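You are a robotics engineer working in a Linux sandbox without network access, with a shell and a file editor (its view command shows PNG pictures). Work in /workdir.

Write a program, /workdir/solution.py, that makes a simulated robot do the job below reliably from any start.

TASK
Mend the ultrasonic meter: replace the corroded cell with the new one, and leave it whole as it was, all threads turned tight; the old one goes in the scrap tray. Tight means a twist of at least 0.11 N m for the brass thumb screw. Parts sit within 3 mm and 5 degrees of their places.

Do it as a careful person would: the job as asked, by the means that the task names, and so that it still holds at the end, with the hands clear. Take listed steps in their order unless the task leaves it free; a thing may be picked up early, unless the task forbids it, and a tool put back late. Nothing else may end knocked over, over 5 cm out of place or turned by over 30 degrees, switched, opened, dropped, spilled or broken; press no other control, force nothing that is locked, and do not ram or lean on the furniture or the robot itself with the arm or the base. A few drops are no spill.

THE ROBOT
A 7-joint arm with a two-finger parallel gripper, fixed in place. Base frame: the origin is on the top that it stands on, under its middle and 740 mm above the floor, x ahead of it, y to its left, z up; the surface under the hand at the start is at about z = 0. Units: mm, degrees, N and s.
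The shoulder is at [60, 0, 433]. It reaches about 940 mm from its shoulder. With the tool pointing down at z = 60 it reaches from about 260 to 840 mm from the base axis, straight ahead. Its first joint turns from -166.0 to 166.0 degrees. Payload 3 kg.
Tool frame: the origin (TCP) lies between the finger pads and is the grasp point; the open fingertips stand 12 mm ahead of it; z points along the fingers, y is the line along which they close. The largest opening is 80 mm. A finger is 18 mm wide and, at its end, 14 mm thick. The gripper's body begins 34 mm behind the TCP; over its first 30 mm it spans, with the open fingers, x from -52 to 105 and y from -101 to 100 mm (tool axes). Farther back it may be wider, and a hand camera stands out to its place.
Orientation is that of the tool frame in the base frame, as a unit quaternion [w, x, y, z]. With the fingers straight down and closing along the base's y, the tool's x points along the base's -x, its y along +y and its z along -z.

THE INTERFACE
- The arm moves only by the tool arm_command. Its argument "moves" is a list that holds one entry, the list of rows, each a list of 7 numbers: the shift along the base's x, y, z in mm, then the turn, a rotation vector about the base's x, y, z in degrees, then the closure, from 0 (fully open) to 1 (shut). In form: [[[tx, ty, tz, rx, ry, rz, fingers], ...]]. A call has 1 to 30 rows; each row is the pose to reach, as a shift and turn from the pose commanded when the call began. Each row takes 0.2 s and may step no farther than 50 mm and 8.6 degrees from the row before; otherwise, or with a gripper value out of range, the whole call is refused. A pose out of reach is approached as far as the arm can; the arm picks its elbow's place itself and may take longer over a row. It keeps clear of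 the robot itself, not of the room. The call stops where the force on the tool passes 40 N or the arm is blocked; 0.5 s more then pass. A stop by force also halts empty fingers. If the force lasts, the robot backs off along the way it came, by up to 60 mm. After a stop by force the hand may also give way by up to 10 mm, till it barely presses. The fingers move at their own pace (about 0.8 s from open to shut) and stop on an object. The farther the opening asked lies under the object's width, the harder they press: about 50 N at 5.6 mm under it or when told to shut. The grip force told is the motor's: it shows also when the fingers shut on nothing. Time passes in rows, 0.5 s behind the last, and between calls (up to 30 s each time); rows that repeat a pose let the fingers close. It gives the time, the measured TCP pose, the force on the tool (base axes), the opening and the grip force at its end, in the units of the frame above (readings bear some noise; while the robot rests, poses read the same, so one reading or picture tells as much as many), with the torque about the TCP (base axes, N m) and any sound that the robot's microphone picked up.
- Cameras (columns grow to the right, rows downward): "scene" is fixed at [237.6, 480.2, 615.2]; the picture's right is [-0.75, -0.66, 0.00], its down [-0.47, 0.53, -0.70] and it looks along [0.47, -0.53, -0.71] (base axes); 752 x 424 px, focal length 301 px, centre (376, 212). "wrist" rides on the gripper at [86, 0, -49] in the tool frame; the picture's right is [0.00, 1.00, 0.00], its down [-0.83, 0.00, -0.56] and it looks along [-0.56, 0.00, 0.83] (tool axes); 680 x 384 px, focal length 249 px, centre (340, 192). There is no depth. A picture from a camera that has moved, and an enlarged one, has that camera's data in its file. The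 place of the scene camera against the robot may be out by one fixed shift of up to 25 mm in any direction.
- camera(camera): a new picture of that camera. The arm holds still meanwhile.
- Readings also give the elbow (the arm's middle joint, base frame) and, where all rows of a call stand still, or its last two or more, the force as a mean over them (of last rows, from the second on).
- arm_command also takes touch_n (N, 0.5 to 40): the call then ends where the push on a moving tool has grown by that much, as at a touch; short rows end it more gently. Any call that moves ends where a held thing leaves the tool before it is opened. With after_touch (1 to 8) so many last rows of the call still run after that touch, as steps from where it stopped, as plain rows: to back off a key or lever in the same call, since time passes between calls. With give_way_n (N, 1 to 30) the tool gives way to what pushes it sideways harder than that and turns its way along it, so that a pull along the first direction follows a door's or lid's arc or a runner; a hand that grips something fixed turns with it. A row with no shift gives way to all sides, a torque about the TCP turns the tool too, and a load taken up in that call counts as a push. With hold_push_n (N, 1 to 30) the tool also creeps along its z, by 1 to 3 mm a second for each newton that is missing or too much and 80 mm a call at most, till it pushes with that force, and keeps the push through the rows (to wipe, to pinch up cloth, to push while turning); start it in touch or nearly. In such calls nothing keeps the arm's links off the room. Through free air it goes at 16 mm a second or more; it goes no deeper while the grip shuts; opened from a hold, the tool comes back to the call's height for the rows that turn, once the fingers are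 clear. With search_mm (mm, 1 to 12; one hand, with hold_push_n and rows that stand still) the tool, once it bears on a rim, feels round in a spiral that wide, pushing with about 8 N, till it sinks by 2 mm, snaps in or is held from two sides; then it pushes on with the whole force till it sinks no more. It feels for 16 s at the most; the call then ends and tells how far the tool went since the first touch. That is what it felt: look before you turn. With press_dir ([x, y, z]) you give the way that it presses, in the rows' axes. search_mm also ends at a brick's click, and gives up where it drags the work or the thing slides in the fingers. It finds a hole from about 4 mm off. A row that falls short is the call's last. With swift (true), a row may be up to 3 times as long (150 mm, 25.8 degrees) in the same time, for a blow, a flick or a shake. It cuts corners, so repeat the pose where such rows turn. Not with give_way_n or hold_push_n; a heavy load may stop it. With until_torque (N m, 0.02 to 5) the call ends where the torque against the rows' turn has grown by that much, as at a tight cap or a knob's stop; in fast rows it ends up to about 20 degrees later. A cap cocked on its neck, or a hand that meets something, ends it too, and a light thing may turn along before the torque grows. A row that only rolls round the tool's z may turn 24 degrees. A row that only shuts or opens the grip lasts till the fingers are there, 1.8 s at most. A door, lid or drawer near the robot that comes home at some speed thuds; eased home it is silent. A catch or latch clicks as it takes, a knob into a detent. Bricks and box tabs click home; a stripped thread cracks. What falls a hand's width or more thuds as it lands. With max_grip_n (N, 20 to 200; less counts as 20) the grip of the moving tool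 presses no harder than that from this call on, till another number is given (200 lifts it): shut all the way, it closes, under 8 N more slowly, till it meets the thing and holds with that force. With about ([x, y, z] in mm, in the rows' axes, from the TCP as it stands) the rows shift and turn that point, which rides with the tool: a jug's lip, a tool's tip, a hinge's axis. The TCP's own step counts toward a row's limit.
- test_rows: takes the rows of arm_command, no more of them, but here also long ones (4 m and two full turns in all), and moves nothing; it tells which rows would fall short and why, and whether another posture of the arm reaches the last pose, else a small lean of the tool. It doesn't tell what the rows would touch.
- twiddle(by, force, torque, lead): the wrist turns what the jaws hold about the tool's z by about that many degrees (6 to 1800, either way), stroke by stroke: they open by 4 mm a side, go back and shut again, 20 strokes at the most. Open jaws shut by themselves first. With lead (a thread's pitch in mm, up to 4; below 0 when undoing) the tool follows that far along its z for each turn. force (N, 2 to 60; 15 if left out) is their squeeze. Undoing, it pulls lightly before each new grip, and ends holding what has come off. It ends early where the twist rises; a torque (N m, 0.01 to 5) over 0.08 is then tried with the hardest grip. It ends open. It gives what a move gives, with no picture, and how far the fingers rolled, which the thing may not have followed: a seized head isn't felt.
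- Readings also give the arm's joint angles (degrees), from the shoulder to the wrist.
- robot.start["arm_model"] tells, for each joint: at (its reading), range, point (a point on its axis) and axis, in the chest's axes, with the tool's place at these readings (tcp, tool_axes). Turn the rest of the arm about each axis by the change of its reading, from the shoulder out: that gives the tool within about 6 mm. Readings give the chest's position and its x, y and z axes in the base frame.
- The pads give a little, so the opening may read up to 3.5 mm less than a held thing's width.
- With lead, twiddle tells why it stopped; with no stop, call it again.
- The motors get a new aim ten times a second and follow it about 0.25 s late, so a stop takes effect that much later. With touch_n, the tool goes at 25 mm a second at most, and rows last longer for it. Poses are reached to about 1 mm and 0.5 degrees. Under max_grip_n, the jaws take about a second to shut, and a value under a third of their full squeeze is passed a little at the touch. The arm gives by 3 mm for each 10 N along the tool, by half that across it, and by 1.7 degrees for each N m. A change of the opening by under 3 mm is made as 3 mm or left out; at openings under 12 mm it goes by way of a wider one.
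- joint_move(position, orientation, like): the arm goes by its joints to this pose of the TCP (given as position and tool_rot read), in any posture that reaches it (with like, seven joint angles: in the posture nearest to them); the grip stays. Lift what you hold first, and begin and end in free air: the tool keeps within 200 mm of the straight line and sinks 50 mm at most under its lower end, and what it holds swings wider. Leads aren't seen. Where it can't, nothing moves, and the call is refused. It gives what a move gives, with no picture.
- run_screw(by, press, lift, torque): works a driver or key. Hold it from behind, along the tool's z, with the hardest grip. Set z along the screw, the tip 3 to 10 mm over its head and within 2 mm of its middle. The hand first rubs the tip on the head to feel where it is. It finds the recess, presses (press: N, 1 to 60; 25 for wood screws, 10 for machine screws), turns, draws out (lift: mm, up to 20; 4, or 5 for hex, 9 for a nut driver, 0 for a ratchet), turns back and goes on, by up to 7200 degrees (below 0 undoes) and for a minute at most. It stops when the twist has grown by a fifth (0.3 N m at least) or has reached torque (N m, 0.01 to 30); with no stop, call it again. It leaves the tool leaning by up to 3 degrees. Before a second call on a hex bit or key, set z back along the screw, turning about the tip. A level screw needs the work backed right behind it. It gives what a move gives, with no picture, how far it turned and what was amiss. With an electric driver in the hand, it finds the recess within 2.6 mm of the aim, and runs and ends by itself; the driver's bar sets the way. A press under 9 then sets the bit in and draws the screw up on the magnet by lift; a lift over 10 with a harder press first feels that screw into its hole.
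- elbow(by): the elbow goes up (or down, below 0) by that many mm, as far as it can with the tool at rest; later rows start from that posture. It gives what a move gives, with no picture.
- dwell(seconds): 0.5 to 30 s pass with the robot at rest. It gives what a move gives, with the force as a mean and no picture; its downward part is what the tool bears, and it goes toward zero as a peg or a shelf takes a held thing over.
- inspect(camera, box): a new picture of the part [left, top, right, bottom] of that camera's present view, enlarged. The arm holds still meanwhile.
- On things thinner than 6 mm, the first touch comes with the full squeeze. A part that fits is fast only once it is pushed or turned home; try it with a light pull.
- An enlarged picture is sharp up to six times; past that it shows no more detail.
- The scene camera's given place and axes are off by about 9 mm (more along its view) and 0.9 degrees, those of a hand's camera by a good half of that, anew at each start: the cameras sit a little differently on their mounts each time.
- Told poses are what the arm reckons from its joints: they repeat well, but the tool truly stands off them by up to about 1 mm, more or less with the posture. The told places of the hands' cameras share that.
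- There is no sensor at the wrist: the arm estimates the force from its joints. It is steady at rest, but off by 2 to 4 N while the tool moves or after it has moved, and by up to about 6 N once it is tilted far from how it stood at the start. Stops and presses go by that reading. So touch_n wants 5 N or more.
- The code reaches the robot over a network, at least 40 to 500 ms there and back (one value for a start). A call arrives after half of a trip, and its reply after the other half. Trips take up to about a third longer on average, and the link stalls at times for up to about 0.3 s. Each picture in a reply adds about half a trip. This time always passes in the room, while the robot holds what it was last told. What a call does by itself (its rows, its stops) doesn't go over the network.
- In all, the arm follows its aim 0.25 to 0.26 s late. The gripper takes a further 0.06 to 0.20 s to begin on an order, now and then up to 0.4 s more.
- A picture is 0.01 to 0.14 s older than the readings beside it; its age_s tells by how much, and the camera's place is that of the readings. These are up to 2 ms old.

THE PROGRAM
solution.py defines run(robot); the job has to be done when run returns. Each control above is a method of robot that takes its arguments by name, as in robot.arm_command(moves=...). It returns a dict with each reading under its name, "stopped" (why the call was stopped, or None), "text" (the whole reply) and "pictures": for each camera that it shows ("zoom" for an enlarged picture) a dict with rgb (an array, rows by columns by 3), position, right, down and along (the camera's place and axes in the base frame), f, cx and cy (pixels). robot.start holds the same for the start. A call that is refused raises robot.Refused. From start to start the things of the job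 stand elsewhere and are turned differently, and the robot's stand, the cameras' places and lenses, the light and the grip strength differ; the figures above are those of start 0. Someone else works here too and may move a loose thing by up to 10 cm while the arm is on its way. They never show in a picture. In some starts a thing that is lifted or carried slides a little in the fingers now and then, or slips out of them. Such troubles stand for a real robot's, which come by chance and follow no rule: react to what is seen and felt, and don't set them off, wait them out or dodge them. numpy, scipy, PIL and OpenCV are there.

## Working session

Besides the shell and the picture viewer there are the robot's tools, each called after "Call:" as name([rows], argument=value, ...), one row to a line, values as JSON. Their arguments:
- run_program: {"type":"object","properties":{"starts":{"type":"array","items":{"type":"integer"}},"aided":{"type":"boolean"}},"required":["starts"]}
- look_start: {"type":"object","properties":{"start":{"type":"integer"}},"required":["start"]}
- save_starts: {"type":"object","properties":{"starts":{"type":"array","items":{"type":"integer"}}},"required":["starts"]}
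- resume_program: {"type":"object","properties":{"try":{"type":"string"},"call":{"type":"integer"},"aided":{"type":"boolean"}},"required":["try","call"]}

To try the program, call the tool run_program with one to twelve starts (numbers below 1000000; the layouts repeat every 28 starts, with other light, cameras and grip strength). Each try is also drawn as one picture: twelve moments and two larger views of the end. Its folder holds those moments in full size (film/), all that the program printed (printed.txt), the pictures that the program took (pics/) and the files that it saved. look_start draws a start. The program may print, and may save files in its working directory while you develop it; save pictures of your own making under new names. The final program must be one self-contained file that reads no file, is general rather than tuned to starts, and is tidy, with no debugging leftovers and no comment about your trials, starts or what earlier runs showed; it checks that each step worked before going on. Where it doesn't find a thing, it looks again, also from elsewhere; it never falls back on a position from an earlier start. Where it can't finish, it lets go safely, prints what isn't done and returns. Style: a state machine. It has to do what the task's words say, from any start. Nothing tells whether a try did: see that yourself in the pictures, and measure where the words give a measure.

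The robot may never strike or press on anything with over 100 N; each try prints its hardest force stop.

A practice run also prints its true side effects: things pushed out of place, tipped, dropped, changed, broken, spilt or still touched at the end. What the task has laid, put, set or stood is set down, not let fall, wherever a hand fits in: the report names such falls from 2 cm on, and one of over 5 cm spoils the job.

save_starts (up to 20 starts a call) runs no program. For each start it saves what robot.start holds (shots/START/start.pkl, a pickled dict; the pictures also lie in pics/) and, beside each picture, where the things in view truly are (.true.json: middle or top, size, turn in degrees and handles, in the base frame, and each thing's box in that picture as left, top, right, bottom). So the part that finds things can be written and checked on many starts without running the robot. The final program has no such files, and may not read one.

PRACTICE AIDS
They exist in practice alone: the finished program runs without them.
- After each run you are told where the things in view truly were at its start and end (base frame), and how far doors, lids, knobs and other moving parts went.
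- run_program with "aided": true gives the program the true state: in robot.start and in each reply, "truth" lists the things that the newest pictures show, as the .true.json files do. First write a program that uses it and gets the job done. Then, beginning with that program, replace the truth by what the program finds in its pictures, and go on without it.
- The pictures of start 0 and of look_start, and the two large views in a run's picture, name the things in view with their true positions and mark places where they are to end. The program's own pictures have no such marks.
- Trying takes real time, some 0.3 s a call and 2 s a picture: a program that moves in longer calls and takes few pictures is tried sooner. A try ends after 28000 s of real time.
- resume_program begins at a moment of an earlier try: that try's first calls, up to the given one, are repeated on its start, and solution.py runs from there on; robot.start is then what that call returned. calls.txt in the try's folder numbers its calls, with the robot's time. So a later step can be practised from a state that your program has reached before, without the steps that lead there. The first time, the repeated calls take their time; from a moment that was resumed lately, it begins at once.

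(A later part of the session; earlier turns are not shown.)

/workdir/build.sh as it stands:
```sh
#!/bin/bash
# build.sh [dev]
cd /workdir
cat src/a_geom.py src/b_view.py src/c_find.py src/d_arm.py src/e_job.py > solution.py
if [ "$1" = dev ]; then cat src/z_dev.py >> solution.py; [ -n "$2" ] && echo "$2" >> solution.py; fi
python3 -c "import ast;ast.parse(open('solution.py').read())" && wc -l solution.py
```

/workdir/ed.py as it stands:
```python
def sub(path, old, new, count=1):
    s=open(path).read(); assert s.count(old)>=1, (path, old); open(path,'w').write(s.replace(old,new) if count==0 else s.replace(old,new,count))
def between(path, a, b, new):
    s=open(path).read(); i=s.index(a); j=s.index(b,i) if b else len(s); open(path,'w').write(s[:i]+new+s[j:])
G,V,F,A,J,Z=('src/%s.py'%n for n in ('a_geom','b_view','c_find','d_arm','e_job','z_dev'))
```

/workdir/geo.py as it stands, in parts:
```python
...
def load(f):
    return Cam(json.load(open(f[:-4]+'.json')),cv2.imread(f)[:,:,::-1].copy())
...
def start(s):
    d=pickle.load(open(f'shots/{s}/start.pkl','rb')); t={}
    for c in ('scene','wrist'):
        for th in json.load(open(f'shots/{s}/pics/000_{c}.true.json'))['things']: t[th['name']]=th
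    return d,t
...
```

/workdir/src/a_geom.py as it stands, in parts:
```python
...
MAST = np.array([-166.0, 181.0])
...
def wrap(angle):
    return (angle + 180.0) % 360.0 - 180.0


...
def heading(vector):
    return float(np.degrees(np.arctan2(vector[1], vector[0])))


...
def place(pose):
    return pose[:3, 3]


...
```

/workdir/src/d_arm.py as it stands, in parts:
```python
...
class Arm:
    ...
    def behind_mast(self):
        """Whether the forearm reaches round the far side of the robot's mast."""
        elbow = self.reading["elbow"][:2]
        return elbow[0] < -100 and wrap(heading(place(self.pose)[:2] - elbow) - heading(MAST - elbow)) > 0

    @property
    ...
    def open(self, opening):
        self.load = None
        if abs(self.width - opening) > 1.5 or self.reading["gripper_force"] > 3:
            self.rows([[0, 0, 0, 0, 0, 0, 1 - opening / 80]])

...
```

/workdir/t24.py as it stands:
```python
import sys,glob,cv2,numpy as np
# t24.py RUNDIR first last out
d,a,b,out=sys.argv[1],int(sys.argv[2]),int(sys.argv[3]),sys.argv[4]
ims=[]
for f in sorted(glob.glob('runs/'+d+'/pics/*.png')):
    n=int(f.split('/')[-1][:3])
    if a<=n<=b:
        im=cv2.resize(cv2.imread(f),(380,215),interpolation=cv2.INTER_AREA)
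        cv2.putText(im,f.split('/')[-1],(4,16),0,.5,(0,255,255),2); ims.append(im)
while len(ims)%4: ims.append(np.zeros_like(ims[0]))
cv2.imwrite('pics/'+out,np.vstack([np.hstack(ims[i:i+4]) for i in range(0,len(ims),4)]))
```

Call:
run_program(starts=[5159,5363,5306,5607,5411,5579], aided=true)

```text
start 5159: the program ran to its end; ended at 39 s after 31 calls; force stops 0; side effects: none; picture: runs/090_start5159/film.png
truly, at the start (base frame, mm): white battery cover middle [105.0, 588.0, 92.0], turned -135.0 degrees; new cell middle [111.0, 457.0, 9.0], turned -146.0 degrees; brass thumb screw middle [136.0, 620.0, 97.0], turned -135.0 degrees; brass thumb screw middle [74.0, 557.0, 97.0], turned -135.0 degrees; scrap tray top [354.0, 665.0, 4.0], turned 45.0 degrees; leaflet middle [231.0, 378.0, 133.0], turned -131.0 degrees
truly, at the end (base frame, mm): white battery cover middle [105.0, 588.0, 92.0], turned -135.0 degrees; new cell middle [111.0, 457.0, 9.0], turned -146.0 degrees; brass thumb screw middle [136.0, 620.0, 97.0], turned -135.0 degrees; brass thumb screw middle [74.0, 557.0, 97.0], turned -135.0 degrees; scrap tray top [354.0, 665.0, 4.0], turned 45.0 degrees; leaflet middle [231.0, 378.0, 133.0], turned -131.0 degrees
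Stopped: the step locate_meter failed again and again. Not done: the old cell is not in the scrap tray; the new cell is not in the meter.
L !Stuck(the arm fell short) unwind_arm !Refused(it found no way there; nothing moved) BACK [elbow 310>310] L !Stuck(the arm fell short) unwind_arm !Refused(it found no way there; nothing moved) BACK [elbow 310>310] L !Stuck(the arm fell short) unwind_arm !Refused(it found no way there; nothing moved) BACK [elbow 310>310] L !Stuck(the arm fell short) unwind_arm !Refused(it found no way there; nothing moved) BACK [elbow 310>310] L !Stuck(the arm fell short) unwind_arm !Refused(it found no way there; nothing moved) BACK [elbow 310>310] | lean 310..310 mast 254

start 5363: the program ran to its end; ended at 32 s after 31 calls; force stops 0; side effects: none; picture: runs/090_start5363/film.png
truly, at the start (base frame, mm): white battery cover middle [211.0, 482.0, 92.0], turned -135.0 degrees; new cell middle [44.0, 313.0, 13.0], turned 43.0 degrees; brass thumb screw middle [242.0, 513.0, 97.0], turned -135.0 degrees; brass thumb screw middle [180.0, 451.0, 97.0], turned -135.0 degrees; scrap tray top [460.0, 559.0, 4.0], turned 45.0 degrees
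truly, at the end (base frame, mm): white battery cover middle [211.0, 482.0, 92.0], turned -135.0 degrees; new cell middle [44.0, 313.0, 13.0], turned 43.0 degrees; brass thumb screw middle [242.0, 513.0, 97.0], turned -135.0 degrees; brass thumb screw middle [180.0, 451.0, 97.0], turned -135.0 degrees; scrap tray top [460.0, 559.0, 4.0], turned 45.0 degrees
Stopped: the step locate_meter failed again and again. Not done: the old cell is not in the scrap tray; the new cell is not in the meter.
L !Stuck(the arm fell short) unwind_arm !Refused(it found no way there; nothing moved) BACK [elbow 315>315] L !Stuck(the arm fell short) unwind_arm !Refused(it found no way there; nothing moved) BACK [elbow 315>315] L !Stuck(the arm fell short) unwind_arm !Refused(it found no way there; nothing moved) BACK [elbow 315>315] L !Stuck(the arm fell short) unwind_arm !Refused(it found no way there; nothing moved) BACK [elbow 315>315] L !Stuck(the arm fell short) unwind_arm !Refused(it found no way there; nothing moved) BACK [elbow 315>315] | lean 315..315 mast 243

start 5306: the program ran to its end; ended at 68 s after 34 calls; force stops 0; side effects: none; picture: runs/090_start5306/film.png
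truly, at the start (base frame, mm): white battery cover middle [158.0, 490.0, 92.0], turned -90.0 degrees; new cell middle [64.0, 401.0, 9.0], turned 21.0 degrees; brass thumb screw middle [158.0, 534.0, 97.0], turned -90.0 degrees; brass thumb screw middle [158.0, 446.0, 97.0], turned -90.0 degrees; scrap tray top [280.0, 720.0, 4.0], turned 90.0 degrees
truly, at the end (base frame, mm): white battery cover middle [158.0, 490.0, 92.0], turned -90.0 degrees; new cell middle [64.0, 401.0, 9.0], turned 21.0 degrees; brass thumb screw middle [158.0, 534.0, 97.0], turned -90.0 degrees; brass thumb screw middle [158.0, 446.0, 97.0], turned -90.0 degrees; scrap tray top [280.0, 720.0, 4.0], turned 90.0 degrees; scrap tray middle [280.0, 720.0, 15.0], turned -90.0 degrees; leaflet middle [493.0, 520.0, 133.0], turned -96.0 degrees
L unwind_arm L S u W | lean -50..66 mast 201

start 5607: the program ran to its end; ended at 73 s after 36 calls; force stops 0; side effects: none; picture: runs/090_start5607/film.png
truly, at the start (base frame, mm): white battery cover middle [105.0, 588.0, 92.0], turned -135.0 degrees; new cell middle [111.0, 456.0, 9.0], turned -146.0 degrees; brass thumb screw middle [136.0, 619.0, 97.0], turned -135.0 degrees; brass thumb screw middle [74.0, 557.0, 97.0], turned -135.0 degrees; scrap tray top [354.0, 664.0, 4.0], turned 45.0 degrees
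truly, at the end (base frame, mm): white battery cover middle [105.0, 588.0, 92.0], turned -135.0 degrees; new cell middle [111.0, 456.0, 9.0], turned -146.0 degrees; brass thumb screw middle [136.0, 619.0, 97.0], turned -135.0 degrees; brass thumb screw middle [74.0, 557.0, 97.0], turned -135.0 degrees; scrap tray top [354.0, 664.0, 4.0], turned 45.0 degrees; leaflet middle [232.0, 378.0, 133.0], turned -131.0 degrees; scrap tray middle [354.0, 664.0, 15.0], turned -135.0 degrees
L unwind_arm L S [elbow 39>39] [elbow 78>59] u W | lean -56..83 mast 156

start 5411: the program ran to its end; ended at 79 s after 35 calls; force stops 0; side effects: none; picture: runs/090_start5411/film.png
truly, at the start (base frame, mm): white battery cover middle [105.0, 588.0, 92.0], turned -135.0 degrees; new cell middle [111.0, 456.0, 9.0], turned -146.0 degrees; brass thumb screw middle [136.0, 619.0, 97.0], turned -135.0 degrees; brass thumb screw middle [74.0, 557.0, 97.0], turned -135.0 degrees; scrap tray top [354.0, 664.0, 4.0], turned 45.0 degrees; leaflet middle [232.0, 378.0, 133.0], turned -131.0 degrees
truly, at the end (base frame, mm): white battery cover middle [105.0, 588.0, 92.0], turned -135.0 degrees; new cell middle [111.0, 456.0, 9.0], turned -146.0 degrees; brass thumb screw middle [136.0, 619.0, 97.0], turned -135.0 degrees; brass thumb screw middle [74.0, 557.0, 97.0], turned -135.0 degrees; scrap tray top [354.0, 664.0, 4.0], turned 45.0 degrees; leaflet middle [232.0, 378.0, 133.0], turned -131.0 degrees; scrap tray middle [354.0, 664.0, 15.0], turned -135.0 degrees
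L unwind_arm L S [elbow 62>32] u W | lean -85..54 mast 184

start 5579: the program ran to its end; ended at 95 s after 47 calls; force stops 0; side effects: none; picture: runs/090_start5579/film.png
truly, at the start (base frame, mm): white battery cover middle [105.0, 588.0, 92.0], turned -135.0 degrees; new cell middle [111.0, 457.0, 9.0], turned -146.0 degrees; brass thumb screw middle [136.0, 620.0, 97.0], turned -135.0 degrees; brass thumb screw middle [74.0, 557.0, 97.0], turned -135.0 degrees; scrap tray top [354.0, 665.0, 4.0], turned 45.0 degrees
truly, at the end (base frame, mm): white battery cover middle [105.0, 588.0, 92.0], turned -135.0 degrees; new cell middle [111.0, 457.0, 9.0], turned -146.0 degrees; brass thumb screw middle [136.0, 620.0, 97.0], turned -135.0 degrees; brass thumb screw middle [74.0, 557.0, 97.0], turned -135.0 degrees; scrap tray top [354.0, 665.0, 4.0], turned 45.0 degrees; leaflet middle [231.0, 378.0, 133.0], turned -131.0 degrees; scrap tray middle [354.0, 665.0, 15.0], turned -135.0 degrees
L S [elbow -131>-20] u W | lean -131..56 mast 183
```

```bash
cd /workdir && cat > e_7.py <<'EOF'
from ed import *
sub(A,'''        """Whether the forearm reaches round the far side of the robot's mast."""
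        elbow = self.reading["elbow"][:2]
        return elbow[0] < -100 and wrap(heading(place(self.pose)[:2] - elbow) - heading(MAST - elbow)) > 0
''','''        """Whether the elbow lies so far back that the robot's mast bars its way to the front."""
        return self.reading["elbow"][0] < -80 and self.reading["elbow"][1] < 120
''')
EOF
python3 e_7.py; head -5 runs/090_start5363/log.txt | cut -c1-200;  ./build.sh dev "_VERBOSE=True; Job.undo_screw=lambda self: (self.reach_screw(1,0,70), self.leave_screw(1,'tight'), self.reach_screw(1,0,-165), self.leave_screw(1,'tight'), 'withdraw')[-1]"; python3 - <<'EOF'
import pickle,glob,numpy as np
e=sorted((pickle.load(open(d+'/start.pkl','rb'))['elbow'][0],d[6:]) for d in glob.glob('shots/*')); print(e[:14])
EOF
```

```text
   0.0 == locate_meter (call 0)
     #1 arm_command t2.0 p[-50.5, 380.4, 347.3] F[-0.2, 0.9, -1.5] w79.9 g0.0 J7 56  
       !! Stuck ('the arm fell short',) at ['locate_meter:1253', 'rise:979', 'move:952', 'follow:944', 'rows:934']
   2.0 == unwind_arm (call 1)
     #2 arm_command t3.7 p[-50.5, 380.0, 380.0] F[-1.1, 0.2, -1.3] w79.9 g0.1 J7 55  
1852 solution.py
[(-211.0, '5579'), (-202.0, '4010'), (-200.0, '426'), (-191.1, '5551'), (-190.8, '34'), (-149.1, '5159'), (-141.0, '5363'), (-28.1, '5074'), (-23.0, '5830'), (-19.8, '5699'), (-16.0, '5643'), (-16.0, '5726'), (-13.0, '5531'), (-11.9, '5746')]
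```

Call:
run_program(starts=[5159,5363,5551], aided=true)

```text
start 5159: the program ran to its end; ended at 106 s after 48 calls; force stops 0; side effects: none; picture: runs/091_start5159/film.png
truly, at the start (base frame, mm): white battery cover middle [105.0, 588.0, 92.0], turned -135.0 degrees; new cell middle [111.0, 457.0, 9.0], turned -146.0 degrees; brass thumb screw middle [136.0, 620.0, 97.0], turned -135.0 degrees; brass thumb screw middle [74.0, 557.0, 97.0], turned -135.0 degrees; scrap tray top [354.0, 665.0, 4.0], turned 45.0 degrees; leaflet middle [231.0, 378.0, 133.0], turned -131.0 degrees
truly, at the end (base frame, mm): white battery cover middle [105.0, 588.0, 92.0], turned -135.0 degrees; new cell middle [111.0, 457.0, 9.0], turned -146.0 degrees; brass thumb screw middle [136.0, 620.0, 97.0], turned -135.0 degrees; brass thumb screw middle [74.0, 557.0, 97.0], turned -135.0 degrees; leaflet middle [231.0, 378.0, 133.0], turned -131.0 degrees; scrap tray middle [354.0, 665.0, 15.0], turned -135.0 degrees
L S [elbow -53>-53] [elbow -119>-61] u W | lean -119..46 mast 192

start 5363: the program ran to its end; ended at 92 s after 46 calls; force stops 0; side effects: none; picture: runs/091_start5363/film.png
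truly, at the start (base frame, mm): white battery cover middle [211.0, 482.0, 92.0], turned -135.0 degrees; new cell middle [44.0, 313.0, 13.0], turned 43.0 degrees; brass thumb screw middle [242.0, 513.0, 97.0], turned -135.0 degrees; brass thumb screw middle [180.0, 451.0, 97.0], turned -135.0 degrees; scrap tray top [460.0, 559.0, 4.0], turned 45.0 degrees
truly, at the end (base frame, mm): white battery cover middle [211.0, 482.0, 92.0], turned -135.0 degrees; new cell middle [44.0, 313.0, 13.0], turned 43.0 degrees; brass thumb screw middle [242.0, 513.0, 97.0], turned -135.0 degrees; brass thumb screw middle [180.0, 451.0, 97.0], turned -135.0 degrees; scrap tray top [460.0, 559.0, 4.0], turned 45.0 degrees; scrap tray middle [460.0, 559.0, 15.0], turned -135.0 degrees; leaflet middle [411.0, 208.0, 133.0], turned -136.0 degrees
L S u W | lean -113..19 mast 254

start 5551: the program ran to its end; ended at 94 s after 48 calls; force stops 0; side effects: none; picture: runs/091_start5551/film.png
truly, at the start (base frame, mm): white battery cover middle [105.0, 588.0, 92.0], turned -135.0 degrees; new cell middle [111.0, 457.0, 9.0], turned -146.0 degrees; brass thumb screw middle [136.0, 620.0, 97.0], turned -135.0 degrees; brass thumb screw middle [74.0, 557.0, 97.0], turned -135.0 degrees; scrap tray top [354.0, 665.0, 4.0], turned 45.0 degrees
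truly, at the end (base frame, mm): white battery cover middle [105.0, 588.0, 92.0], turned -135.0 degrees; new cell middle [111.0, 457.0, 9.0], turned -146.0 degrees; brass thumb screw middle [136.0, 620.0, 97.0], turned -135.0 degrees; brass thumb screw middle [74.0, 557.0, 97.0], turned -135.0 degrees; scrap tray top [354.0, 665.0, 4.0], turned 45.0 degrees; leaflet middle [231.0, 378.0, 133.0], turned -131.0 degrees; scrap tray middle [354.0, 665.0, 15.0], turned -135.0 degrees
L S [elbow -142>-47] [elbow -110>-48] u W | lean -142..59 mast 179
```

```bash
cd /workdir && ./build.sh && awk 'length>120' solution.py | wc -l; python3 -m pyflakes solution.py 2>&1 | head; md5sum solution.py; cp solution.py bak/cand_1720.py; rm -rf bak/src_1720; cp -r src bak/src_1720
```

```text
1741 solution.py
0
python3.13: No module named pyflakes
1f66df647a1b036bd4bc19488703a3d8  solution.py
```

Call:
run_program(starts=[6000,6001,6002,6003,6004,6005,6006,6007,6008,6009,6010,6011])

```text
start 6000: the program ran to its end; ended at 633 s after 243 calls; force stops 0; side effects: none; picture: runs/092_start6000/film.png
truly, at the start (base frame, mm): white battery cover middle [518.0, -104.0, 92.0], turned 135.0 degrees; new cell middle [369.0, -46.0, 9.0], turned -173.0 degrees; brass thumb screw middle [549.0, -136.0, 97.0], turned 135.0 degrees; brass thumb screw middle [487.0, -73.0, 97.0], turned 135.0 degrees; scrap tray top [594.0, -353.0, 4.0], turned -45.0 degrees
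truly, at the end (base frame, mm): white battery cover middle [517.0, -105.0, 92.0], turned 135.0 degrees; brass thumb screw middle [549.0, -136.0, 97.0], turned -72.0 degrees; brass thumb screw middle [487.0, -73.0, 97.0], turned -74.0 degrees; corroded cell middle [594.0, -352.0, 13.0], turned 135.0 degrees; scrap tray top [594.0, -353.0, 4.0], turned -45.0 degrees; leaflet middle [330.0, -374.0, 133.0], turned 127.0 degrees; scrap tray middle [594.0, -353.0, 15.0], turned 135.0 degrees

start 6001: the program ran to its end; ended at 563 s after 231 calls; force stops 0; side effects: none; picture: runs/092_start6001/film.png
truly, at the start (base frame, mm): white battery cover middle [490.0, 292.0, 92.0], turned 180.0 degrees; new cell middle [310.0, 410.0, 9.0], turned -10.0 degrees; brass thumb screw middle [534.0, 292.0, 97.0], turned -180.0 degrees; brass thumb screw middle [446.0, 292.0, 97.0], turned -180.0 degrees; scrap tray top [720.0, 170.0, 4.0], turned 0.0 degrees; leaflet middle [448.0, -46.0, 133.0], turned -177.0 degrees
truly, at the end (base frame, mm): white battery cover middle [490.0, 292.0, 92.0], turned 180.0 degrees; brass thumb screw middle [534.0, 292.0, 97.0], turned -30.0 degrees; brass thumb screw middle [446.0, 292.0, 97.0], turned -32.0 degrees; corroded cell middle [721.0, 166.0, 13.0], turned -179.0 degrees; scrap tray top [720.0, 170.0, 4.0], turned 0.0 degrees; scrap tray middle [720.0, 170.0, 15.0], turned 180.0 degrees; leaflet middle [448.0, -46.0, 133.0], turned -177.0 degrees

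start 6002: the program ran to its end; ended at 496 s after 229 calls; force stops 0; side effects: none; picture: runs/092_start6002/film.png
truly, at the start (base frame, mm): white battery cover middle [490.0, 342.0, 92.0], turned 180.0 degrees; new cell middle [331.0, 400.0, 9.0], turned -146.0 degrees; brass thumb screw middle [534.0, 342.0, 97.0], turned -180.0 degrees; brass thumb screw middle [446.0, 342.0, 97.0], turned -180.0 degrees; scrap tray top [720.0, 220.0, 4.0], turned 0.0 degrees; leaflet middle [616.0, 12.0, 133.0], turned 177.0 degrees; scrap tray middle [720.0, 220.0, 15.0], turned 180.0 degrees
truly, at the end (base frame, mm): white battery cover middle [490.0, 341.0, 92.0], turned -180.0 degrees; brass thumb screw middle [534.0, 342.0, 97.0], turned -32.0 degrees; brass thumb screw middle [446.0, 342.0, 97.0], turned -32.0 degrees; corroded cell middle [720.0, 221.0, 13.0], turned -180.0 degrees; scrap tray top [720.0, 220.0, 4.0], turned 0.0 degrees; scrap tray middle [720.0, 220.0, 15.0], turned 180.0 degrees; leaflet middle [616.0, 12.0, 133.0], turned 177.0 degrees

start 6003: the program ran to its end; ended at 629 s after 228 calls; force stops 0; side effects: none; picture: runs/092_start6003/film.png
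truly, at the start (base frame, mm): white battery cover middle [158.0, 490.0, 92.0], turned -90.0 degrees; new cell middle [184.0, 333.0, 12.0], turned -27.0 degrees; brass thumb screw middle [158.0, 534.0, 97.0], turned -90.0 degrees; brass thumb screw middle [158.0, 446.0, 97.0], turned -90.0 degrees; scrap tray top [280.0, 720.0, 4.0], turned 90.0 degrees; leaflet middle [475.0, 431.0, 133.0], turned -81.0 degrees
truly, at the end (base frame, mm): white battery cover middle [158.0, 491.0, 92.0], turned -90.0 degrees; brass thumb screw middle [158.0, 534.0, 97.0], turned 63.0 degrees; brass thumb screw middle [158.0, 446.0, 97.0], turned 62.0 degrees; corroded cell middle [273.0, 716.0, 13.0], turned -90.0 degrees; scrap tray top [280.0, 720.0, 4.0], turned 90.0 degrees; leaflet middle [475.0, 431.0, 133.0], turned -81.0 degrees; scrap tray middle [280.0, 720.0, 15.0], turned -90.0 degrees

start 6004: the program ran to its end; ended at 549 s after 233 calls; force stops 0; side effects: none; picture: runs/092_start6004/film.png
truly, at the start (base frame, mm): white battery cover middle [588.0, -104.0, 92.0], turned 135.0 degrees; new cell middle [507.0, 23.0, 11.0], turned 6.0 degrees; brass thumb screw middle [619.0, -136.0, 97.0], turned 135.0 degrees; brass thumb screw middle [557.0, -73.0, 97.0], turned 135.0 degrees; scrap tray top [665.0, -353.0, 4.0], turned -45.0 degrees; leaflet middle [441.0, -408.0, 133.0], turned 128.0 degrees
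truly, at the end (base frame, mm): white battery cover middle [589.0, -104.0, 92.0], turned 135.0 degrees; brass thumb screw middle [619.0, -136.0, 97.0], turned -72.0 degrees; brass thumb screw middle [557.0, -73.0, 97.0], turned -73.0 degrees; corroded cell middle [662.0, -354.0, 13.0], turned 135.0 degrees; scrap tray top [665.0, -353.0, 4.0], turned -45.0 degrees; scrap tray middle [665.0, -353.0, 15.0], turned 135.0 degrees; leaflet middle [441.0, -408.0, 133.0], turned 128.0 degrees

start 6005: the program ran to its end; ended at 609 s after 230 calls; force stops 0; side effects: none; picture: runs/092_start6005/film.png
truly, at the start (base frame, mm): white battery cover middle [458.0, 305.0, 92.0], turned -135.0 degrees; new cell middle [284.0, 197.0, 9.0], turned 94.0 degrees; brass thumb screw middle [489.0, 336.0, 97.0], turned -135.0 degrees; brass thumb screw middle [427.0, 274.0, 97.0], turned -135.0 degrees; scrap tray top [707.0, 382.0, 4.0], turned 45.0 degrees; leaflet middle [581.0, 24.0, 133.0], turned -127.0 degrees; scrap tray middle [707.0, 382.0, 15.0], turned -135.0 degrees
truly, at the end (base frame, mm): white battery cover middle [458.0, 305.0, 92.0], turned -135.0 degrees; brass thumb screw middle [489.0, 336.0, 97.0], turned 17.0 degrees; brass thumb screw middle [427.0, 274.0, 97.0], turned 15.0 degrees; corroded cell middle [706.0, 380.0, 13.0], turned -135.0 degrees; scrap tray top [707.0, 382.0, 4.0], turned 45.0 degrees; leaflet middle [581.0, 24.0, 133.0], turned -127.0 degrees; scrap tray middle [707.0, 382.0, 15.0], turned -135.0 degrees

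start 6006: the program ran to its end; ended at 611 s after 242 calls; force stops 0; side effects: none; picture: runs/092_start6006/film.png
truly, at the start (base frame, mm): white battery cover middle [158.0, 490.0, 92.0], turned -90.0 degrees; new cell middle [64.0, 401.0, 9.0], turned 21.0 degrees; brass thumb screw middle [158.0, 534.0, 97.0], turned -90.0 degrees; brass thumb screw middle [158.0, 446.0, 97.0], turned -90.0 degrees; scrap tray top [280.0, 720.0, 4.0], turned 90.0 degrees; leaflet middle [493.0, 520.0, 133.0], turned -96.0 degrees
truly, at the end (base frame, mm): white battery cover middle [158.0, 491.0, 92.0], turned -90.0 degrees; brass thumb screw middle [158.0, 534.0, 97.0], turned 62.0 degrees; brass thumb screw middle [158.0, 446.0, 97.0], turned 63.0 degrees; corroded cell middle [273.0, 717.0, 13.0], turned -90.0 degrees; scrap tray top [280.0, 720.0, 4.0], turned 90.0 degrees; scrap tray middle [280.0, 720.0, 15.0], turned -90.0 degrees; leaflet middle [493.0, 520.0, 133.0], turned -96.0 degrees

start 6007: the program ran to its end; ended at 580 s after 253 calls; force stops 0; side effects: none; picture: runs/092_start6007/film.png
truly, at the start (base frame, mm): white battery cover middle [211.0, 482.0, 92.0], turned -135.0 degrees; new cell middle [44.0, 313.0, 13.0], turned 43.0 degrees; brass thumb screw middle [242.0, 513.0, 97.0], turned -135.0 degrees; brass thumb screw middle [180.0, 451.0, 97.0], turned -135.0 degrees; scrap tray top [460.0, 559.0, 4.0], turned 45.0 degrees; leaflet middle [411.0, 208.0, 133.0], turned -136.0 degrees; scrap tray middle [460.0, 559.0, 15.0], turned -135.0 degrees
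truly, at the end (base frame, mm): white battery cover middle [211.0, 482.0, 92.0], turned -135.0 degrees; brass thumb screw middle [242.0, 513.0, 97.0], turned 16.0 degrees; brass thumb screw middle [180.0, 451.0, 97.0], turned 13.0 degrees; corroded cell middle [465.0, 554.0, 13.0], turned -135.0 degrees; scrap tray top [460.0, 559.0, 4.0], turned 45.0 degrees; scrap tray middle [460.0, 559.0, 15.0], turned -135.0 degrees; leaflet middle [411.0, 208.0, 133.0], turned -136.0 degrees

start 6008: the program ran to its end; ended at 640 s after 231 calls; force stops 0; side effects: none; picture: runs/092_start6008/film.png
truly, at the start (base frame, mm): white battery cover middle [490.0, 342.0, 92.0], turned 180.0 degrees; new cell middle [360.0, 445.0, 9.0], turned 6.0 degrees; brass thumb screw middle [534.0, 342.0, 97.0], turned -180.0 degrees; brass thumb screw middle [446.0, 342.0, 97.0], turned -180.0 degrees; scrap tray top [720.0, 220.0, 4.0], turned 0.0 degrees
truly, at the end (base frame, mm): white battery cover middle [489.0, 342.0, 92.0], turned 180.0 degrees; brass thumb screw middle [534.0, 342.0, 97.0], turned -26.0 degrees; brass thumb screw middle [446.0, 342.0, 97.0], turned -30.0 degrees; corroded cell middle [721.0, 221.0, 13.0], turned -180.0 degrees; scrap tray top [720.0, 220.0, 4.0], turned 0.0 degrees; scrap tray middle [720.0, 220.0, 15.0], turned 180.0 degrees; leaflet middle [614.0, -19.0, 133.0], turned -179.0 degrees

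start 6009: the program ran to its end; ended at 501 s after 229 calls; force stops 0; side effects: none; picture: runs/092_start6009/film.png
truly, at the start (base frame, mm): white battery cover middle [320.0, 402.0, 92.0], turned 45.0 degrees; new cell middle [386.0, 543.0, 9.0], turned 104.0 degrees; brass thumb screw middle [288.0, 371.0, 97.0], turned 45.0 degrees; brass thumb screw middle [351.0, 433.0, 97.0], turned 45.0 degrees; scrap tray top [371.0, 316.0, 4.0], turned 54.0 degrees; scrap tray middle [371.0, 316.0, 15.0], turned -126.0 degrees
truly, at the end (base frame, mm): white battery cover middle [320.0, 402.0, 92.0], turned 45.0 degrees; brass thumb screw middle [288.0, 371.0, 97.0], turned -159.0 degrees; brass thumb screw middle [351.0, 433.0, 97.0], turned -161.0 degrees; corroded cell middle [371.0, 317.0, 13.0], turned 99.0 degrees; scrap tray top [371.0, 316.0, 4.0], turned 54.0 degrees; scrap tray middle [371.0, 316.0, 15.0], turned -126.0 degrees; leaflet middle [121.0, 619.0, 133.0], turned 42.0 degrees

start 6010: the program ran to its end; ended at 595 s after 276 calls; force stops 0; side effects: none; picture: runs/092_start6010/film.png
truly, at the start (base frame, mm): white battery cover middle [208.0, 440.0, 92.0], turned -90.0 degrees; new cell middle [340.0, 328.0, 9.0], turned -165.0 degrees; brass thumb screw middle [208.0, 484.0, 97.0], turned -90.0 degrees; brass thumb screw middle [208.0, 396.0, 97.0], turned -90.0 degrees; scrap tray top [330.0, 670.0, 4.0], turned 90.0 degrees
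truly, at the end (base frame, mm): white battery cover middle [208.0, 441.0, 92.0], turned -90.0 degrees; brass thumb screw middle [208.0, 484.0, 97.0], turned 52.0 degrees; brass thumb screw middle [208.0, 396.0, 97.0], turned -65.0 degrees; corroded cell middle [334.0, 665.0, 13.0], turned -149.0 degrees; scrap tray top [330.0, 670.0, 4.0], turned 90.0 degrees; leaflet middle [495.0, 500.0, 133.0], turned -90.0 degrees; scrap tray middle [330.0, 670.0, 15.0], turned -90.0 degrees

start 6011: the program ran to its end; ended at 552 s after 229 calls; force stops 0; side effects: none; picture: runs/092_start6011/film.png
truly, at the start (base frame, mm): white battery cover middle [540.0, 342.0, 92.0], turned 180.0 degrees; new cell middle [467.0, 517.0, 9.0], turned -103.0 degrees; brass thumb screw middle [584.0, 342.0, 97.0], turned -180.0 degrees; brass thumb screw middle [496.0, 342.0, 97.0], turned -180.0 degrees; scrap tray top [770.0, 220.0, 4.0], turned 0.0 degrees; leaflet middle [433.0, 50.0, 133.0], turned 166.0 degrees
truly, at the end (base frame, mm): white battery cover middle [540.0, 342.0, 92.0], turned -180.0 degrees; brass thumb screw middle [584.0, 342.0, 97.0], turned -22.0 degrees; brass thumb screw middle [496.0, 342.0, 97.0], turned -28.0 degrees; corroded cell middle [769.0, 220.0, 13.0], turned -180.0 degrees; scrap tray top [770.0, 220.0, 4.0], turned 0.0 degrees; leaflet middle [433.0, 50.0, 133.0], turned 166.0 degrees; scrap tray middle [770.0, 220.0, 15.0], turned 180.0 degrees
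```

```bash
cd /workdir && cat runs/092_start6010/printed.txt; awk '{printf "%s:%s:%s ", $1,int($2),substr($4,1,3)}' runs/092_start6010/calls.txt | cut -c1400-; python3 t24.py 092_start6010 160 400 x.png
```

```text
arm 131:273:arm 132:275:arm 133:276:arm 134:276:ins 135:277:arm 136:281:arm 137:281:ins 138:282:arm 139:283:arm 140:283:ins 141:284:arm 142:286:arm 143:287:arm 144:289:arm 145:289:ins 146:290:arm 147:291:arm 148:294:arm 149:295:arm 150:297:arm 151:302:arm 152:302:cam 153:304:arm 154:307:arm 155:308:arm 156:309:arm 157:311:arm 158:311:ins 159:313:arm 160:313:cam 161:315:arm 162:316:arm 163:317:ins 164:318:arm 165:321:arm 166:322:arm 167:323:arm 168:329:arm 169:329:ins 170:330:arm 171:330:ins 172:331:arm 173:331:ins 174:332:arm 175:335:arm 176:336:arm 177:337:arm 178:338:arm 179:339:arm 180:340:arm 181:343:arm 182:344:arm 183:345:arm 184:345:ins 185:347:arm 186:347:cam 187:351:arm 188:351:ins 189:352:arm 190:354:arm 191:355:arm 192:357:arm 193:358:arm 194:358:ins 195:359:arm 196:363:arm 197:363:ins 198:364:arm 199:366:arm 200:366:ins 201:367:arm 202:369:arm 203:370:arm 204:371:arm 205:371:ins 206:372:arm 207:377:arm 208:380:arm 209:381:arm 210:387:arm 211:388:arm 212:393:arm 213:394:arm 214:395:arm 215:396:arm 216:397:arm 217:398:arm 218:400:arm 219:401:arm 220:403:arm 221:405:arm 222:411:arm 223:412:arm 224:418:arm 225:419:arm 226:420:arm 227:421:arm 228:422:arm 229:423:arm 230:424:arm 231:425:arm 232:427:arm 233:429:arm 234:434:arm 235:436:arm 236:441:arm 237:443:arm 238:448:arm 239:450:arm 240:455:arm 241:457:arm 242:462:arm 243:464:arm 244:469:arm 245:470:arm 246:476:arm 247:479:arm 248:504:twi 249:505:arm 250:508:arm 251:509:arm 252:510:arm 253:515:arm 254:517:arm 255:519:arm 256:521:arm 257:527:arm 258:528:arm 259:533:arm 260:535:arm 261:541:arm 262:542:arm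 263:548:arm 264:549:arm 265:555:arm 266:556:arm 267:562:arm 268:563:arm 269:568:arm 270:571:arm 271:585:twi 272:586:arm 273:589:arm 274:590:arm 275:591:arm 276:594:arm 
```

View /workdir/pics/x.png

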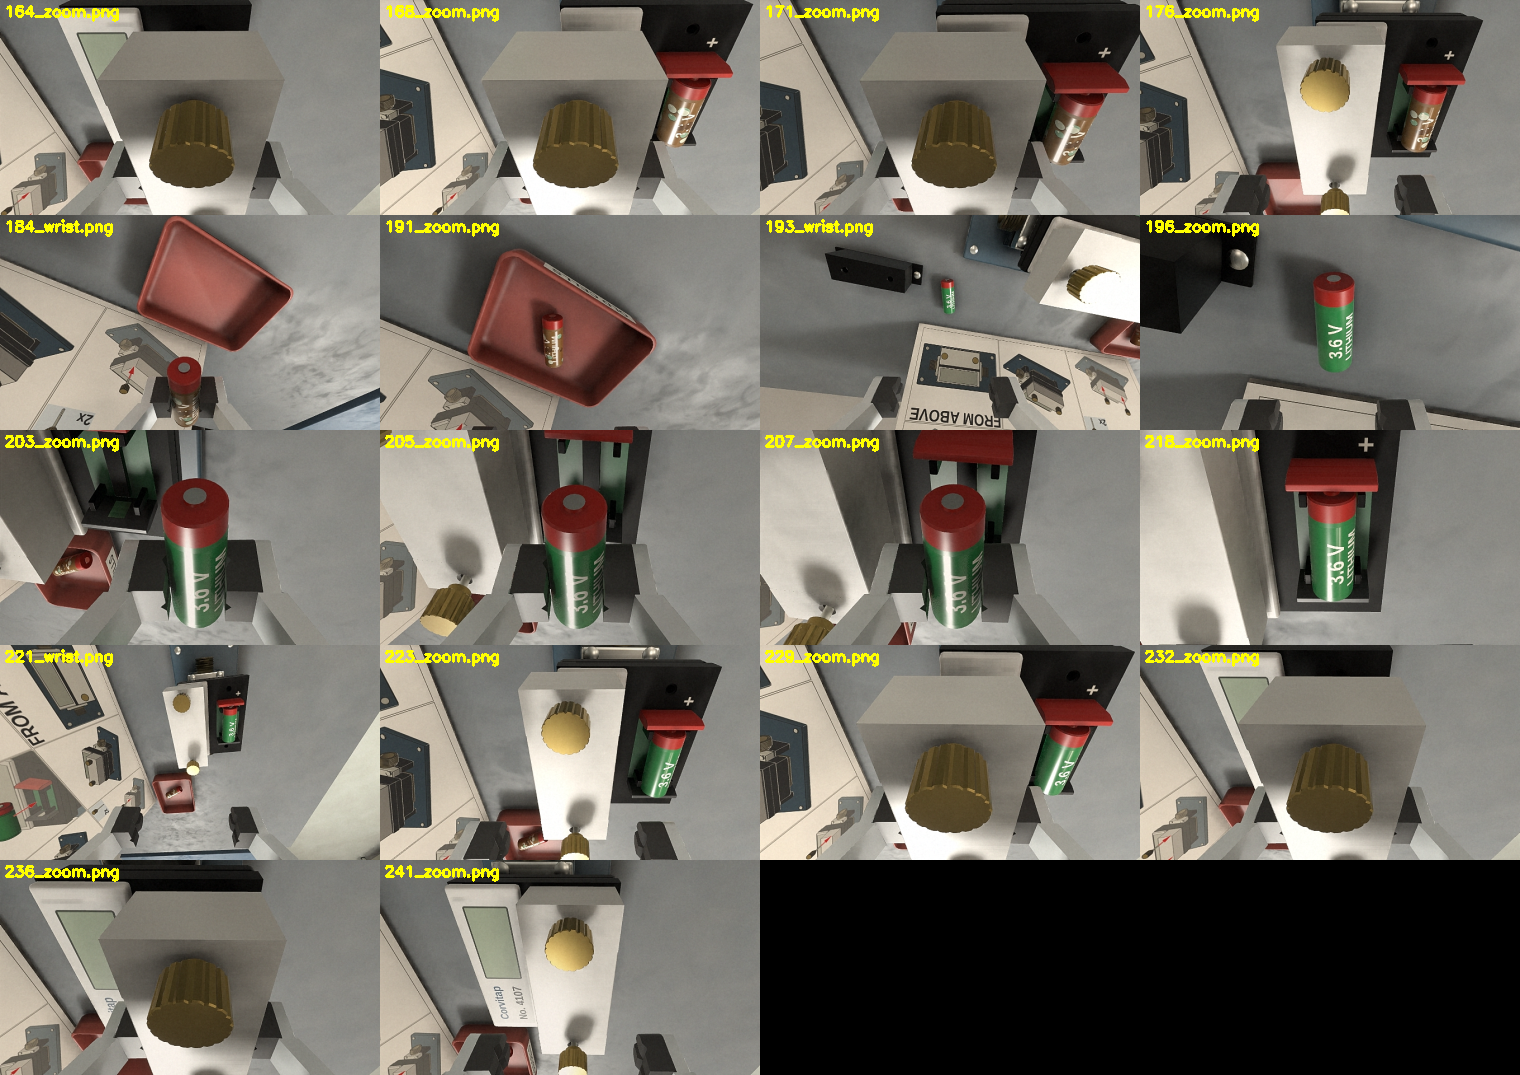

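```bash
cd /workdir && awk '{printf "%s:%s:%s ", $1,int($2),substr($4,1,3)}' runs/092_start6010/calls.txt | cut -c1-1450; python3 t24.py 092_start6010 0 163 x.png; ./build.sh >/dev/null; tail -15 x_probe_full.py > x_probe.py; head -3 x_probe.py; cat x_probe.py >> solution.py; python3 -c "import solution"
```

```text
1:1:arm 2:4:arm 3:4:cam 4:7:arm 5:7:cam 6:8:arm 7:8:cam 8:12:arm 9:12:cam 10:16:arm 11:16:cam 12:20:arm 13:21:ins 14:23:arm 15:23:ins 16:26:arm 17:26:ins 18:28:arm 19:28:ins 20:31:arm 21:31:ins 22:37:arm 23:38:arm 24:40:arm 25:42:arm 26:47:arm 27:48:arm 28:53:arm 29:54:arm 30:60:arm 31:61:arm 32:66:arm 33:68:arm 34:73:arm 35:74:arm 36:79:arm 37:80:arm 38:86:arm 39:87:arm 40:92:arm 41:93:arm 42:99:arm 43:100:arm 44:105:arm 45:106:arm 46:108:arm 47:109:arm 48:110:arm 49:111:arm 50:112:arm 51:113:arm 52:116:arm 53:117:arm 54:122:arm 55:123:arm 56:129:arm 57:130:arm 58:135:arm 59:136:arm 60:142:arm 61:143:arm 62:148:arm 63:149:arm 64:154:arm 65:155:arm 66:161:arm 67:162:arm 68:167:arm 69:168:arm 70:174:arm 71:175:arm 72:180:arm 73:181:arm 74:183:arm 75:184:arm 76:185:arm 77:186:arm 78:187:arm 79:190:arm 80:190:ins 81:191:arm 82:193:arm 83:194:arm 84:196:arm 85:197:arm 86:198:arm 87:200:arm 88:201:arm 89:203:arm 90:203:cam 91:206:arm 92:206:ins 93:209:arm 94:211:arm 95:212:arm 96:214:arm 97:215:arm 98:216:arm 99:217:arm 100:218:arm 101:221:arm 102:223:arm 103:225:arm 104:230:arm 105:231:arm 106:232:arm 107:233:arm 108:234:arm 109:235:arm 110:237:arm 111:238:arm 112:240:arm 113:241:arm 114:247:arm 115:248:arm 116:249:arm 117:250:arm 118:251:arm 119:252:arm 120:258:arm 121:259:arm 122:260:arm 123:261:arm 124:262:arm 125:263:arm 126:264:arm 127:267:arm 128:267:ins 129:269:arm 130:271:arm 131:273:arm 132:275:arm 133:276:arm 134:276:ins

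def run(robot):
    def screws():
```

View /workdir/pics/x.png

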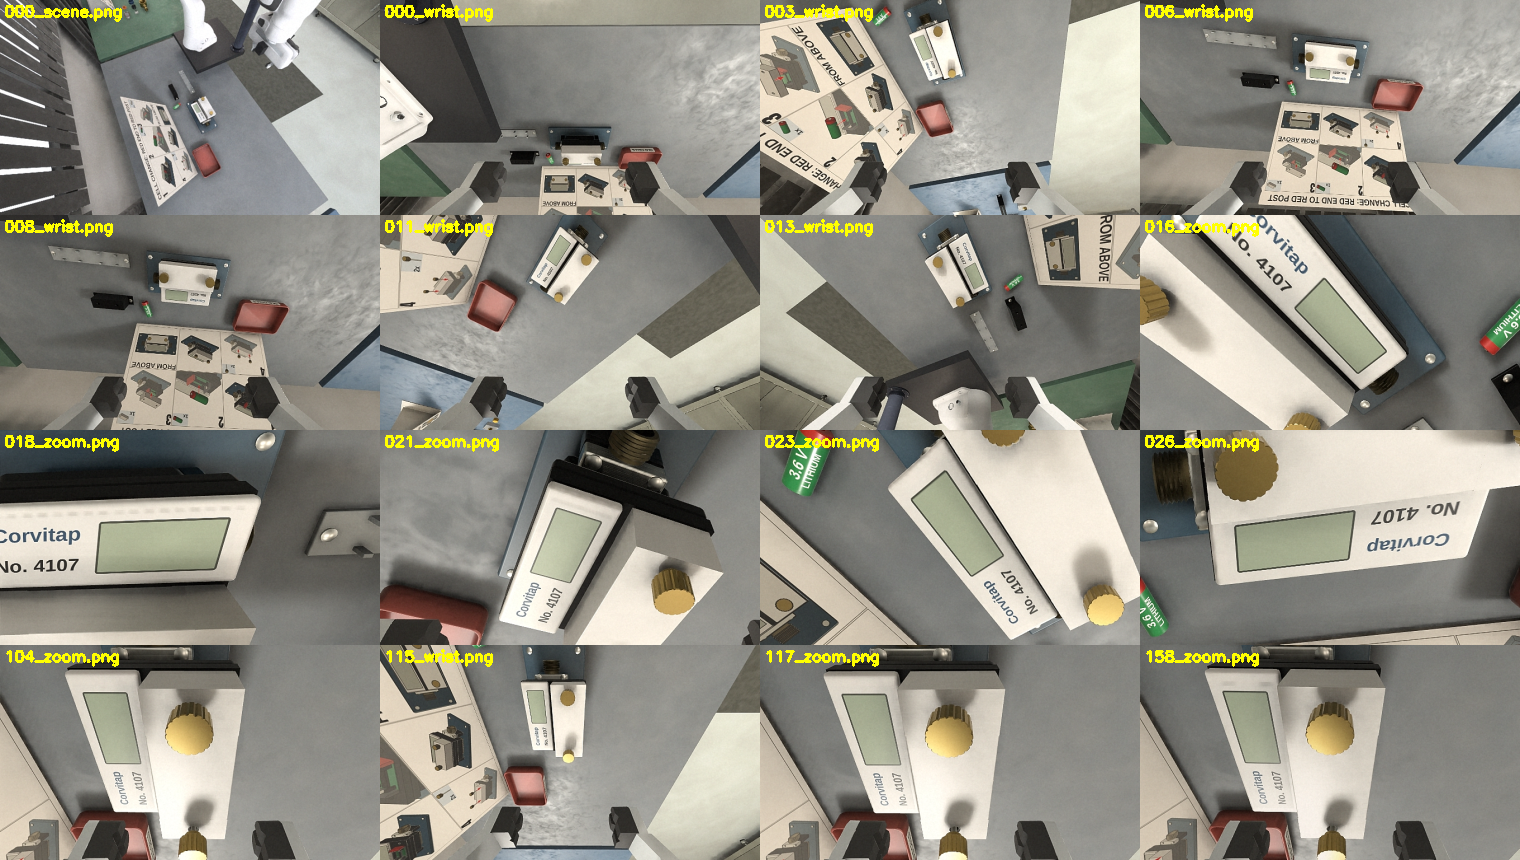

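Call:
resume_program(try="092_start6010", call=276, aided=true)

```text
start 6010: the program ran to its end; ended at 705 s after 22 calls; force stops 0; side effects: none; picture: runs/093_start6010/film.png
truly, at the start (base frame, mm): white battery cover middle [208.0, 440.0, 92.0], turned -90.0 degrees; new cell middle [340.0, 328.0, 9.0], turned -165.0 degrees; brass thumb screw middle [208.0, 484.0, 97.0], turned -90.0 degrees; brass thumb screw middle [208.0, 396.0, 97.0], turned -90.0 degrees; scrap tray top [330.0, 670.0, 4.0], turned 90.0 degrees
truly, at the end (base frame, mm): white battery cover middle [208.0, 441.0, 92.0], turned -90.0 degrees; brass thumb screw middle [208.0, 484.0, 97.0], turned 51.0 degrees; brass thumb screw middle [208.0, 396.0, 97.0], turned -66.0 degrees; corroded cell middle [334.0, 665.0, 13.0], turned -149.0 degrees; scrap tray top [330.0, 670.0, 4.0], turned 90.0 degrees; leaflet middle [495.0, 500.0, 133.0], turned -90.0 degrees; scrap tray middle [330.0, 670.0, 15.0], turned -90.0 degrees
[([208.0, 484.0, 97.0], 52.0), ([208.0, 396.0, 97.0], -65.0)]
   0.11 ['fingers rolled: 1.0\nstrokes: 2\nstopped: the twist at the wrist rose to the torque asked for'] [([208.0, 484.0, 97.0], 52.0), ([208.0, 396.0, 97.0], -65.0)]
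   0.13 ['fingers rolled: 18.0\nstrokes: 2\nstopped: the twist at the wrist rose to the torque asked for'] [([208.0, 484.0, 97.0], 52.0), ([208.0, 396.0, 97.0], -65.0)]
   0.15 ['fingers rolled: 223.0\nstrokes: 4\nstopped: the twist at the wrist rose to the torque asked for'] [([208.0, 484.0, 97.0], 51.0), ([208.0, 396.0, 97.0], -65.0)]
   0.11 ['fingers rolled: 2.0\nstrokes: 2\nstopped: the twist at the wrist rose to the torque asked for'] [([208.0, 484.0, 97.0], 51.0), ([208.0, 396.0, 97.0], -65.0)]
   0.13 ['fingers rolled: 42.0\nstrokes: 2\nstopped: the twist at the wrist rose to the torque asked for'] [([208.0, 484.0, 97.0], 51.0), ([208.0, 396.0, 97.0], -66.0)]
   0.15 ['fingers rolled: 64.0\nstrokes: 3\nstopped: the twist at the wrist rose to the torque asked for'] [([208.0, 484.0, 97.0], 51.0), ([208.0, 396.0, 97.0], -66.0)]
```

```bash
cd /workdir && cat > solution.py <<'EOF'
def run(robot):
    s=robot.start; print(s["position"],s["wrist_force"],s["grip_width"],s["gripper_force"],s["stopped"])
    for cam in ("scene","wrist"):
        print([(t["name"][-5:],t["centre"],t["yaw"],t["tilt"]) for t in robot.camera(camera=cam).get("truth", []) if "screw" in t["name"] or "cover" in t["name"]])
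EOF
```

```text
(no output)
```

Call:
resume_program(try="092_start6010", call=80, aided=true)

```text
start 6010: the program ran to its end; ended at 191 s after 2 calls; force stops 0; side effects: none; picture: runs/094_start6010/film.png
truly, at the start (base frame, mm): white battery cover middle [208.0, 440.0, 92.0], turned -90.0 degrees; new cell middle [340.0, 328.0, 9.0], turned -165.0 degrees; brass thumb screw middle [208.0, 484.0, 97.0], turned -90.0 degrees; brass thumb screw middle [208.0, 396.0, 97.0], turned -90.0 degrees; scrap tray top [330.0, 670.0, 4.0], turned 90.0 degrees
truly, at the end (base frame, mm): white battery cover middle [208.0, 440.0, 92.0], turned -90.0 degrees; new cell middle [340.0, 328.0, 9.0], turned -165.0 degrees; brass thumb screw middle [208.0, 484.0, 101.0], turned 101.0 degrees; brass thumb screw middle [208.0, 396.0, 101.0], turned 105.0 degrees; scrap tray top [330.0, 670.0, 4.0], turned 90.0 degrees; leaflet middle [495.0, 500.0, 133.0], turned -90.0 degrees; scrap tray middle [330.0, 670.0, 15.0], turned -90.0 degrees
[207.8, 439.3, 145.9] [0.1, 0.9, -0.1] 57.6 0.2 None
[('cover', [208.0, 440.0, 92.0], -90.0, 0), ('screw', [208.0, 484.0, 101.0], 101.0, 0), ('screw', [208.0, 396.0, 101.0], 105.0, 0)]
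[('cover', [208.0, 440.0, 92.0], -90.0, 0), ('screw', [208.0, 484.0, 101.0], 101.0, 0), ('screw', [208.0, 396.0, 101.0], 105.0, 0)]
```

Call:
resume_program(try="092_start6010", call=84, aided=true)

```text
start 6010: the program ran to its end; ended at 197 s after 2 calls; force stops 0; side effects: sv cover is still touched; picture: runs/095_start6010/film.png
truly, at the start (base frame, mm): white battery cover middle [208.0, 440.0, 92.0], turned -90.0 degrees; new cell middle [340.0, 328.0, 9.0], turned -165.0 degrees; brass thumb screw middle [208.0, 484.0, 97.0], turned -90.0 degrees; brass thumb screw middle [208.0, 396.0, 97.0], turned -90.0 degrees; scrap tray top [330.0, 670.0, 4.0], turned 90.0 degrees
truly, at the end (base frame, mm): white battery cover middle [208.0, 440.0, 103.0], turned -90.0 degrees; new cell middle [340.0, 328.0, 9.0], turned -165.0 degrees; brass thumb screw middle [208.0, 396.0, 108.0], turned 105.0 degrees; scrap tray top [330.0, 670.0, 4.0], turned 90.0 degrees; scrap tray middle [330.0, 670.0, 15.0], turned -90.0 degrees; leaflet middle [495.0, 500.0, 133.0], turned -90.0 degrees
[207.4, 439.1, 111.8] [-0.7, 0.4, -2.9] 44.2 43.1 None
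[('cover', [208.0, 440.0, 103.0], -90.0, 0), ('screw', [208.0, 484.0, 108.0], 101.0, 0), ('screw', [208.0, 396.0, 108.0], 105.0, 0)]
[('cover', [208.0, 440.0, 103.0], -90.0, 0), ('screw', [208.0, 396.0, 108.0], 105.0, 0)]
```

Call:
resume_program(try="092_start6010", call=85, aided=true)

```text
start 6010: the program ran to its end; ended at 198 s after 2 calls; force stops 0; side effects: sv cover is still touched; picture: runs/096_start6010/film.png
truly, at the start (base frame, mm): white battery cover middle [208.0, 440.0, 92.0], turned -90.0 degrees; new cell middle [340.0, 328.0, 9.0], turned -165.0 degrees; brass thumb screw middle [208.0, 484.0, 97.0], turned -90.0 degrees; brass thumb screw middle [208.0, 396.0, 97.0], turned -90.0 degrees; scrap tray top [330.0, 670.0, 4.0], turned 90.0 degrees
truly, at the end (base frame, mm): white battery cover middle [208.0, 441.0, 120.0], turned -90.0 degrees; new cell middle [340.0, 328.0, 9.0], turned -165.0 degrees; brass thumb screw middle [208.0, 396.0, 125.0], turned 105.0 degrees; scrap tray top [330.0, 670.0, 4.0], turned 90.0 degrees; scrap tray middle [330.0, 670.0, 15.0], turned -90.0 degrees; leaflet middle [495.0, 500.0, 133.0], turned -90.0 degrees
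[208.1, 440.0, 128.0] [-0.4, -0.5, -3.0] 44.2 43.1 None
[('cover', [208.0, 441.0, 120.0], -90.0, 0), ('screw', [208.0, 484.0, 125.0], 101.0, 0), ('screw', [208.0, 396.0, 125.0], 105.0, 0)]
[('cover', [208.0, 441.0, 120.0], -90.0, 0), ('screw', [208.0, 396.0, 125.0], 105.0, 0)]
```

```bash
cd /workdir && ./build.sh && md5sum solution.py && cp solution.py final.py
```

```text
1741 solution.py
1f66df647a1b036bd4bc19488703a3d8  solution.py
```

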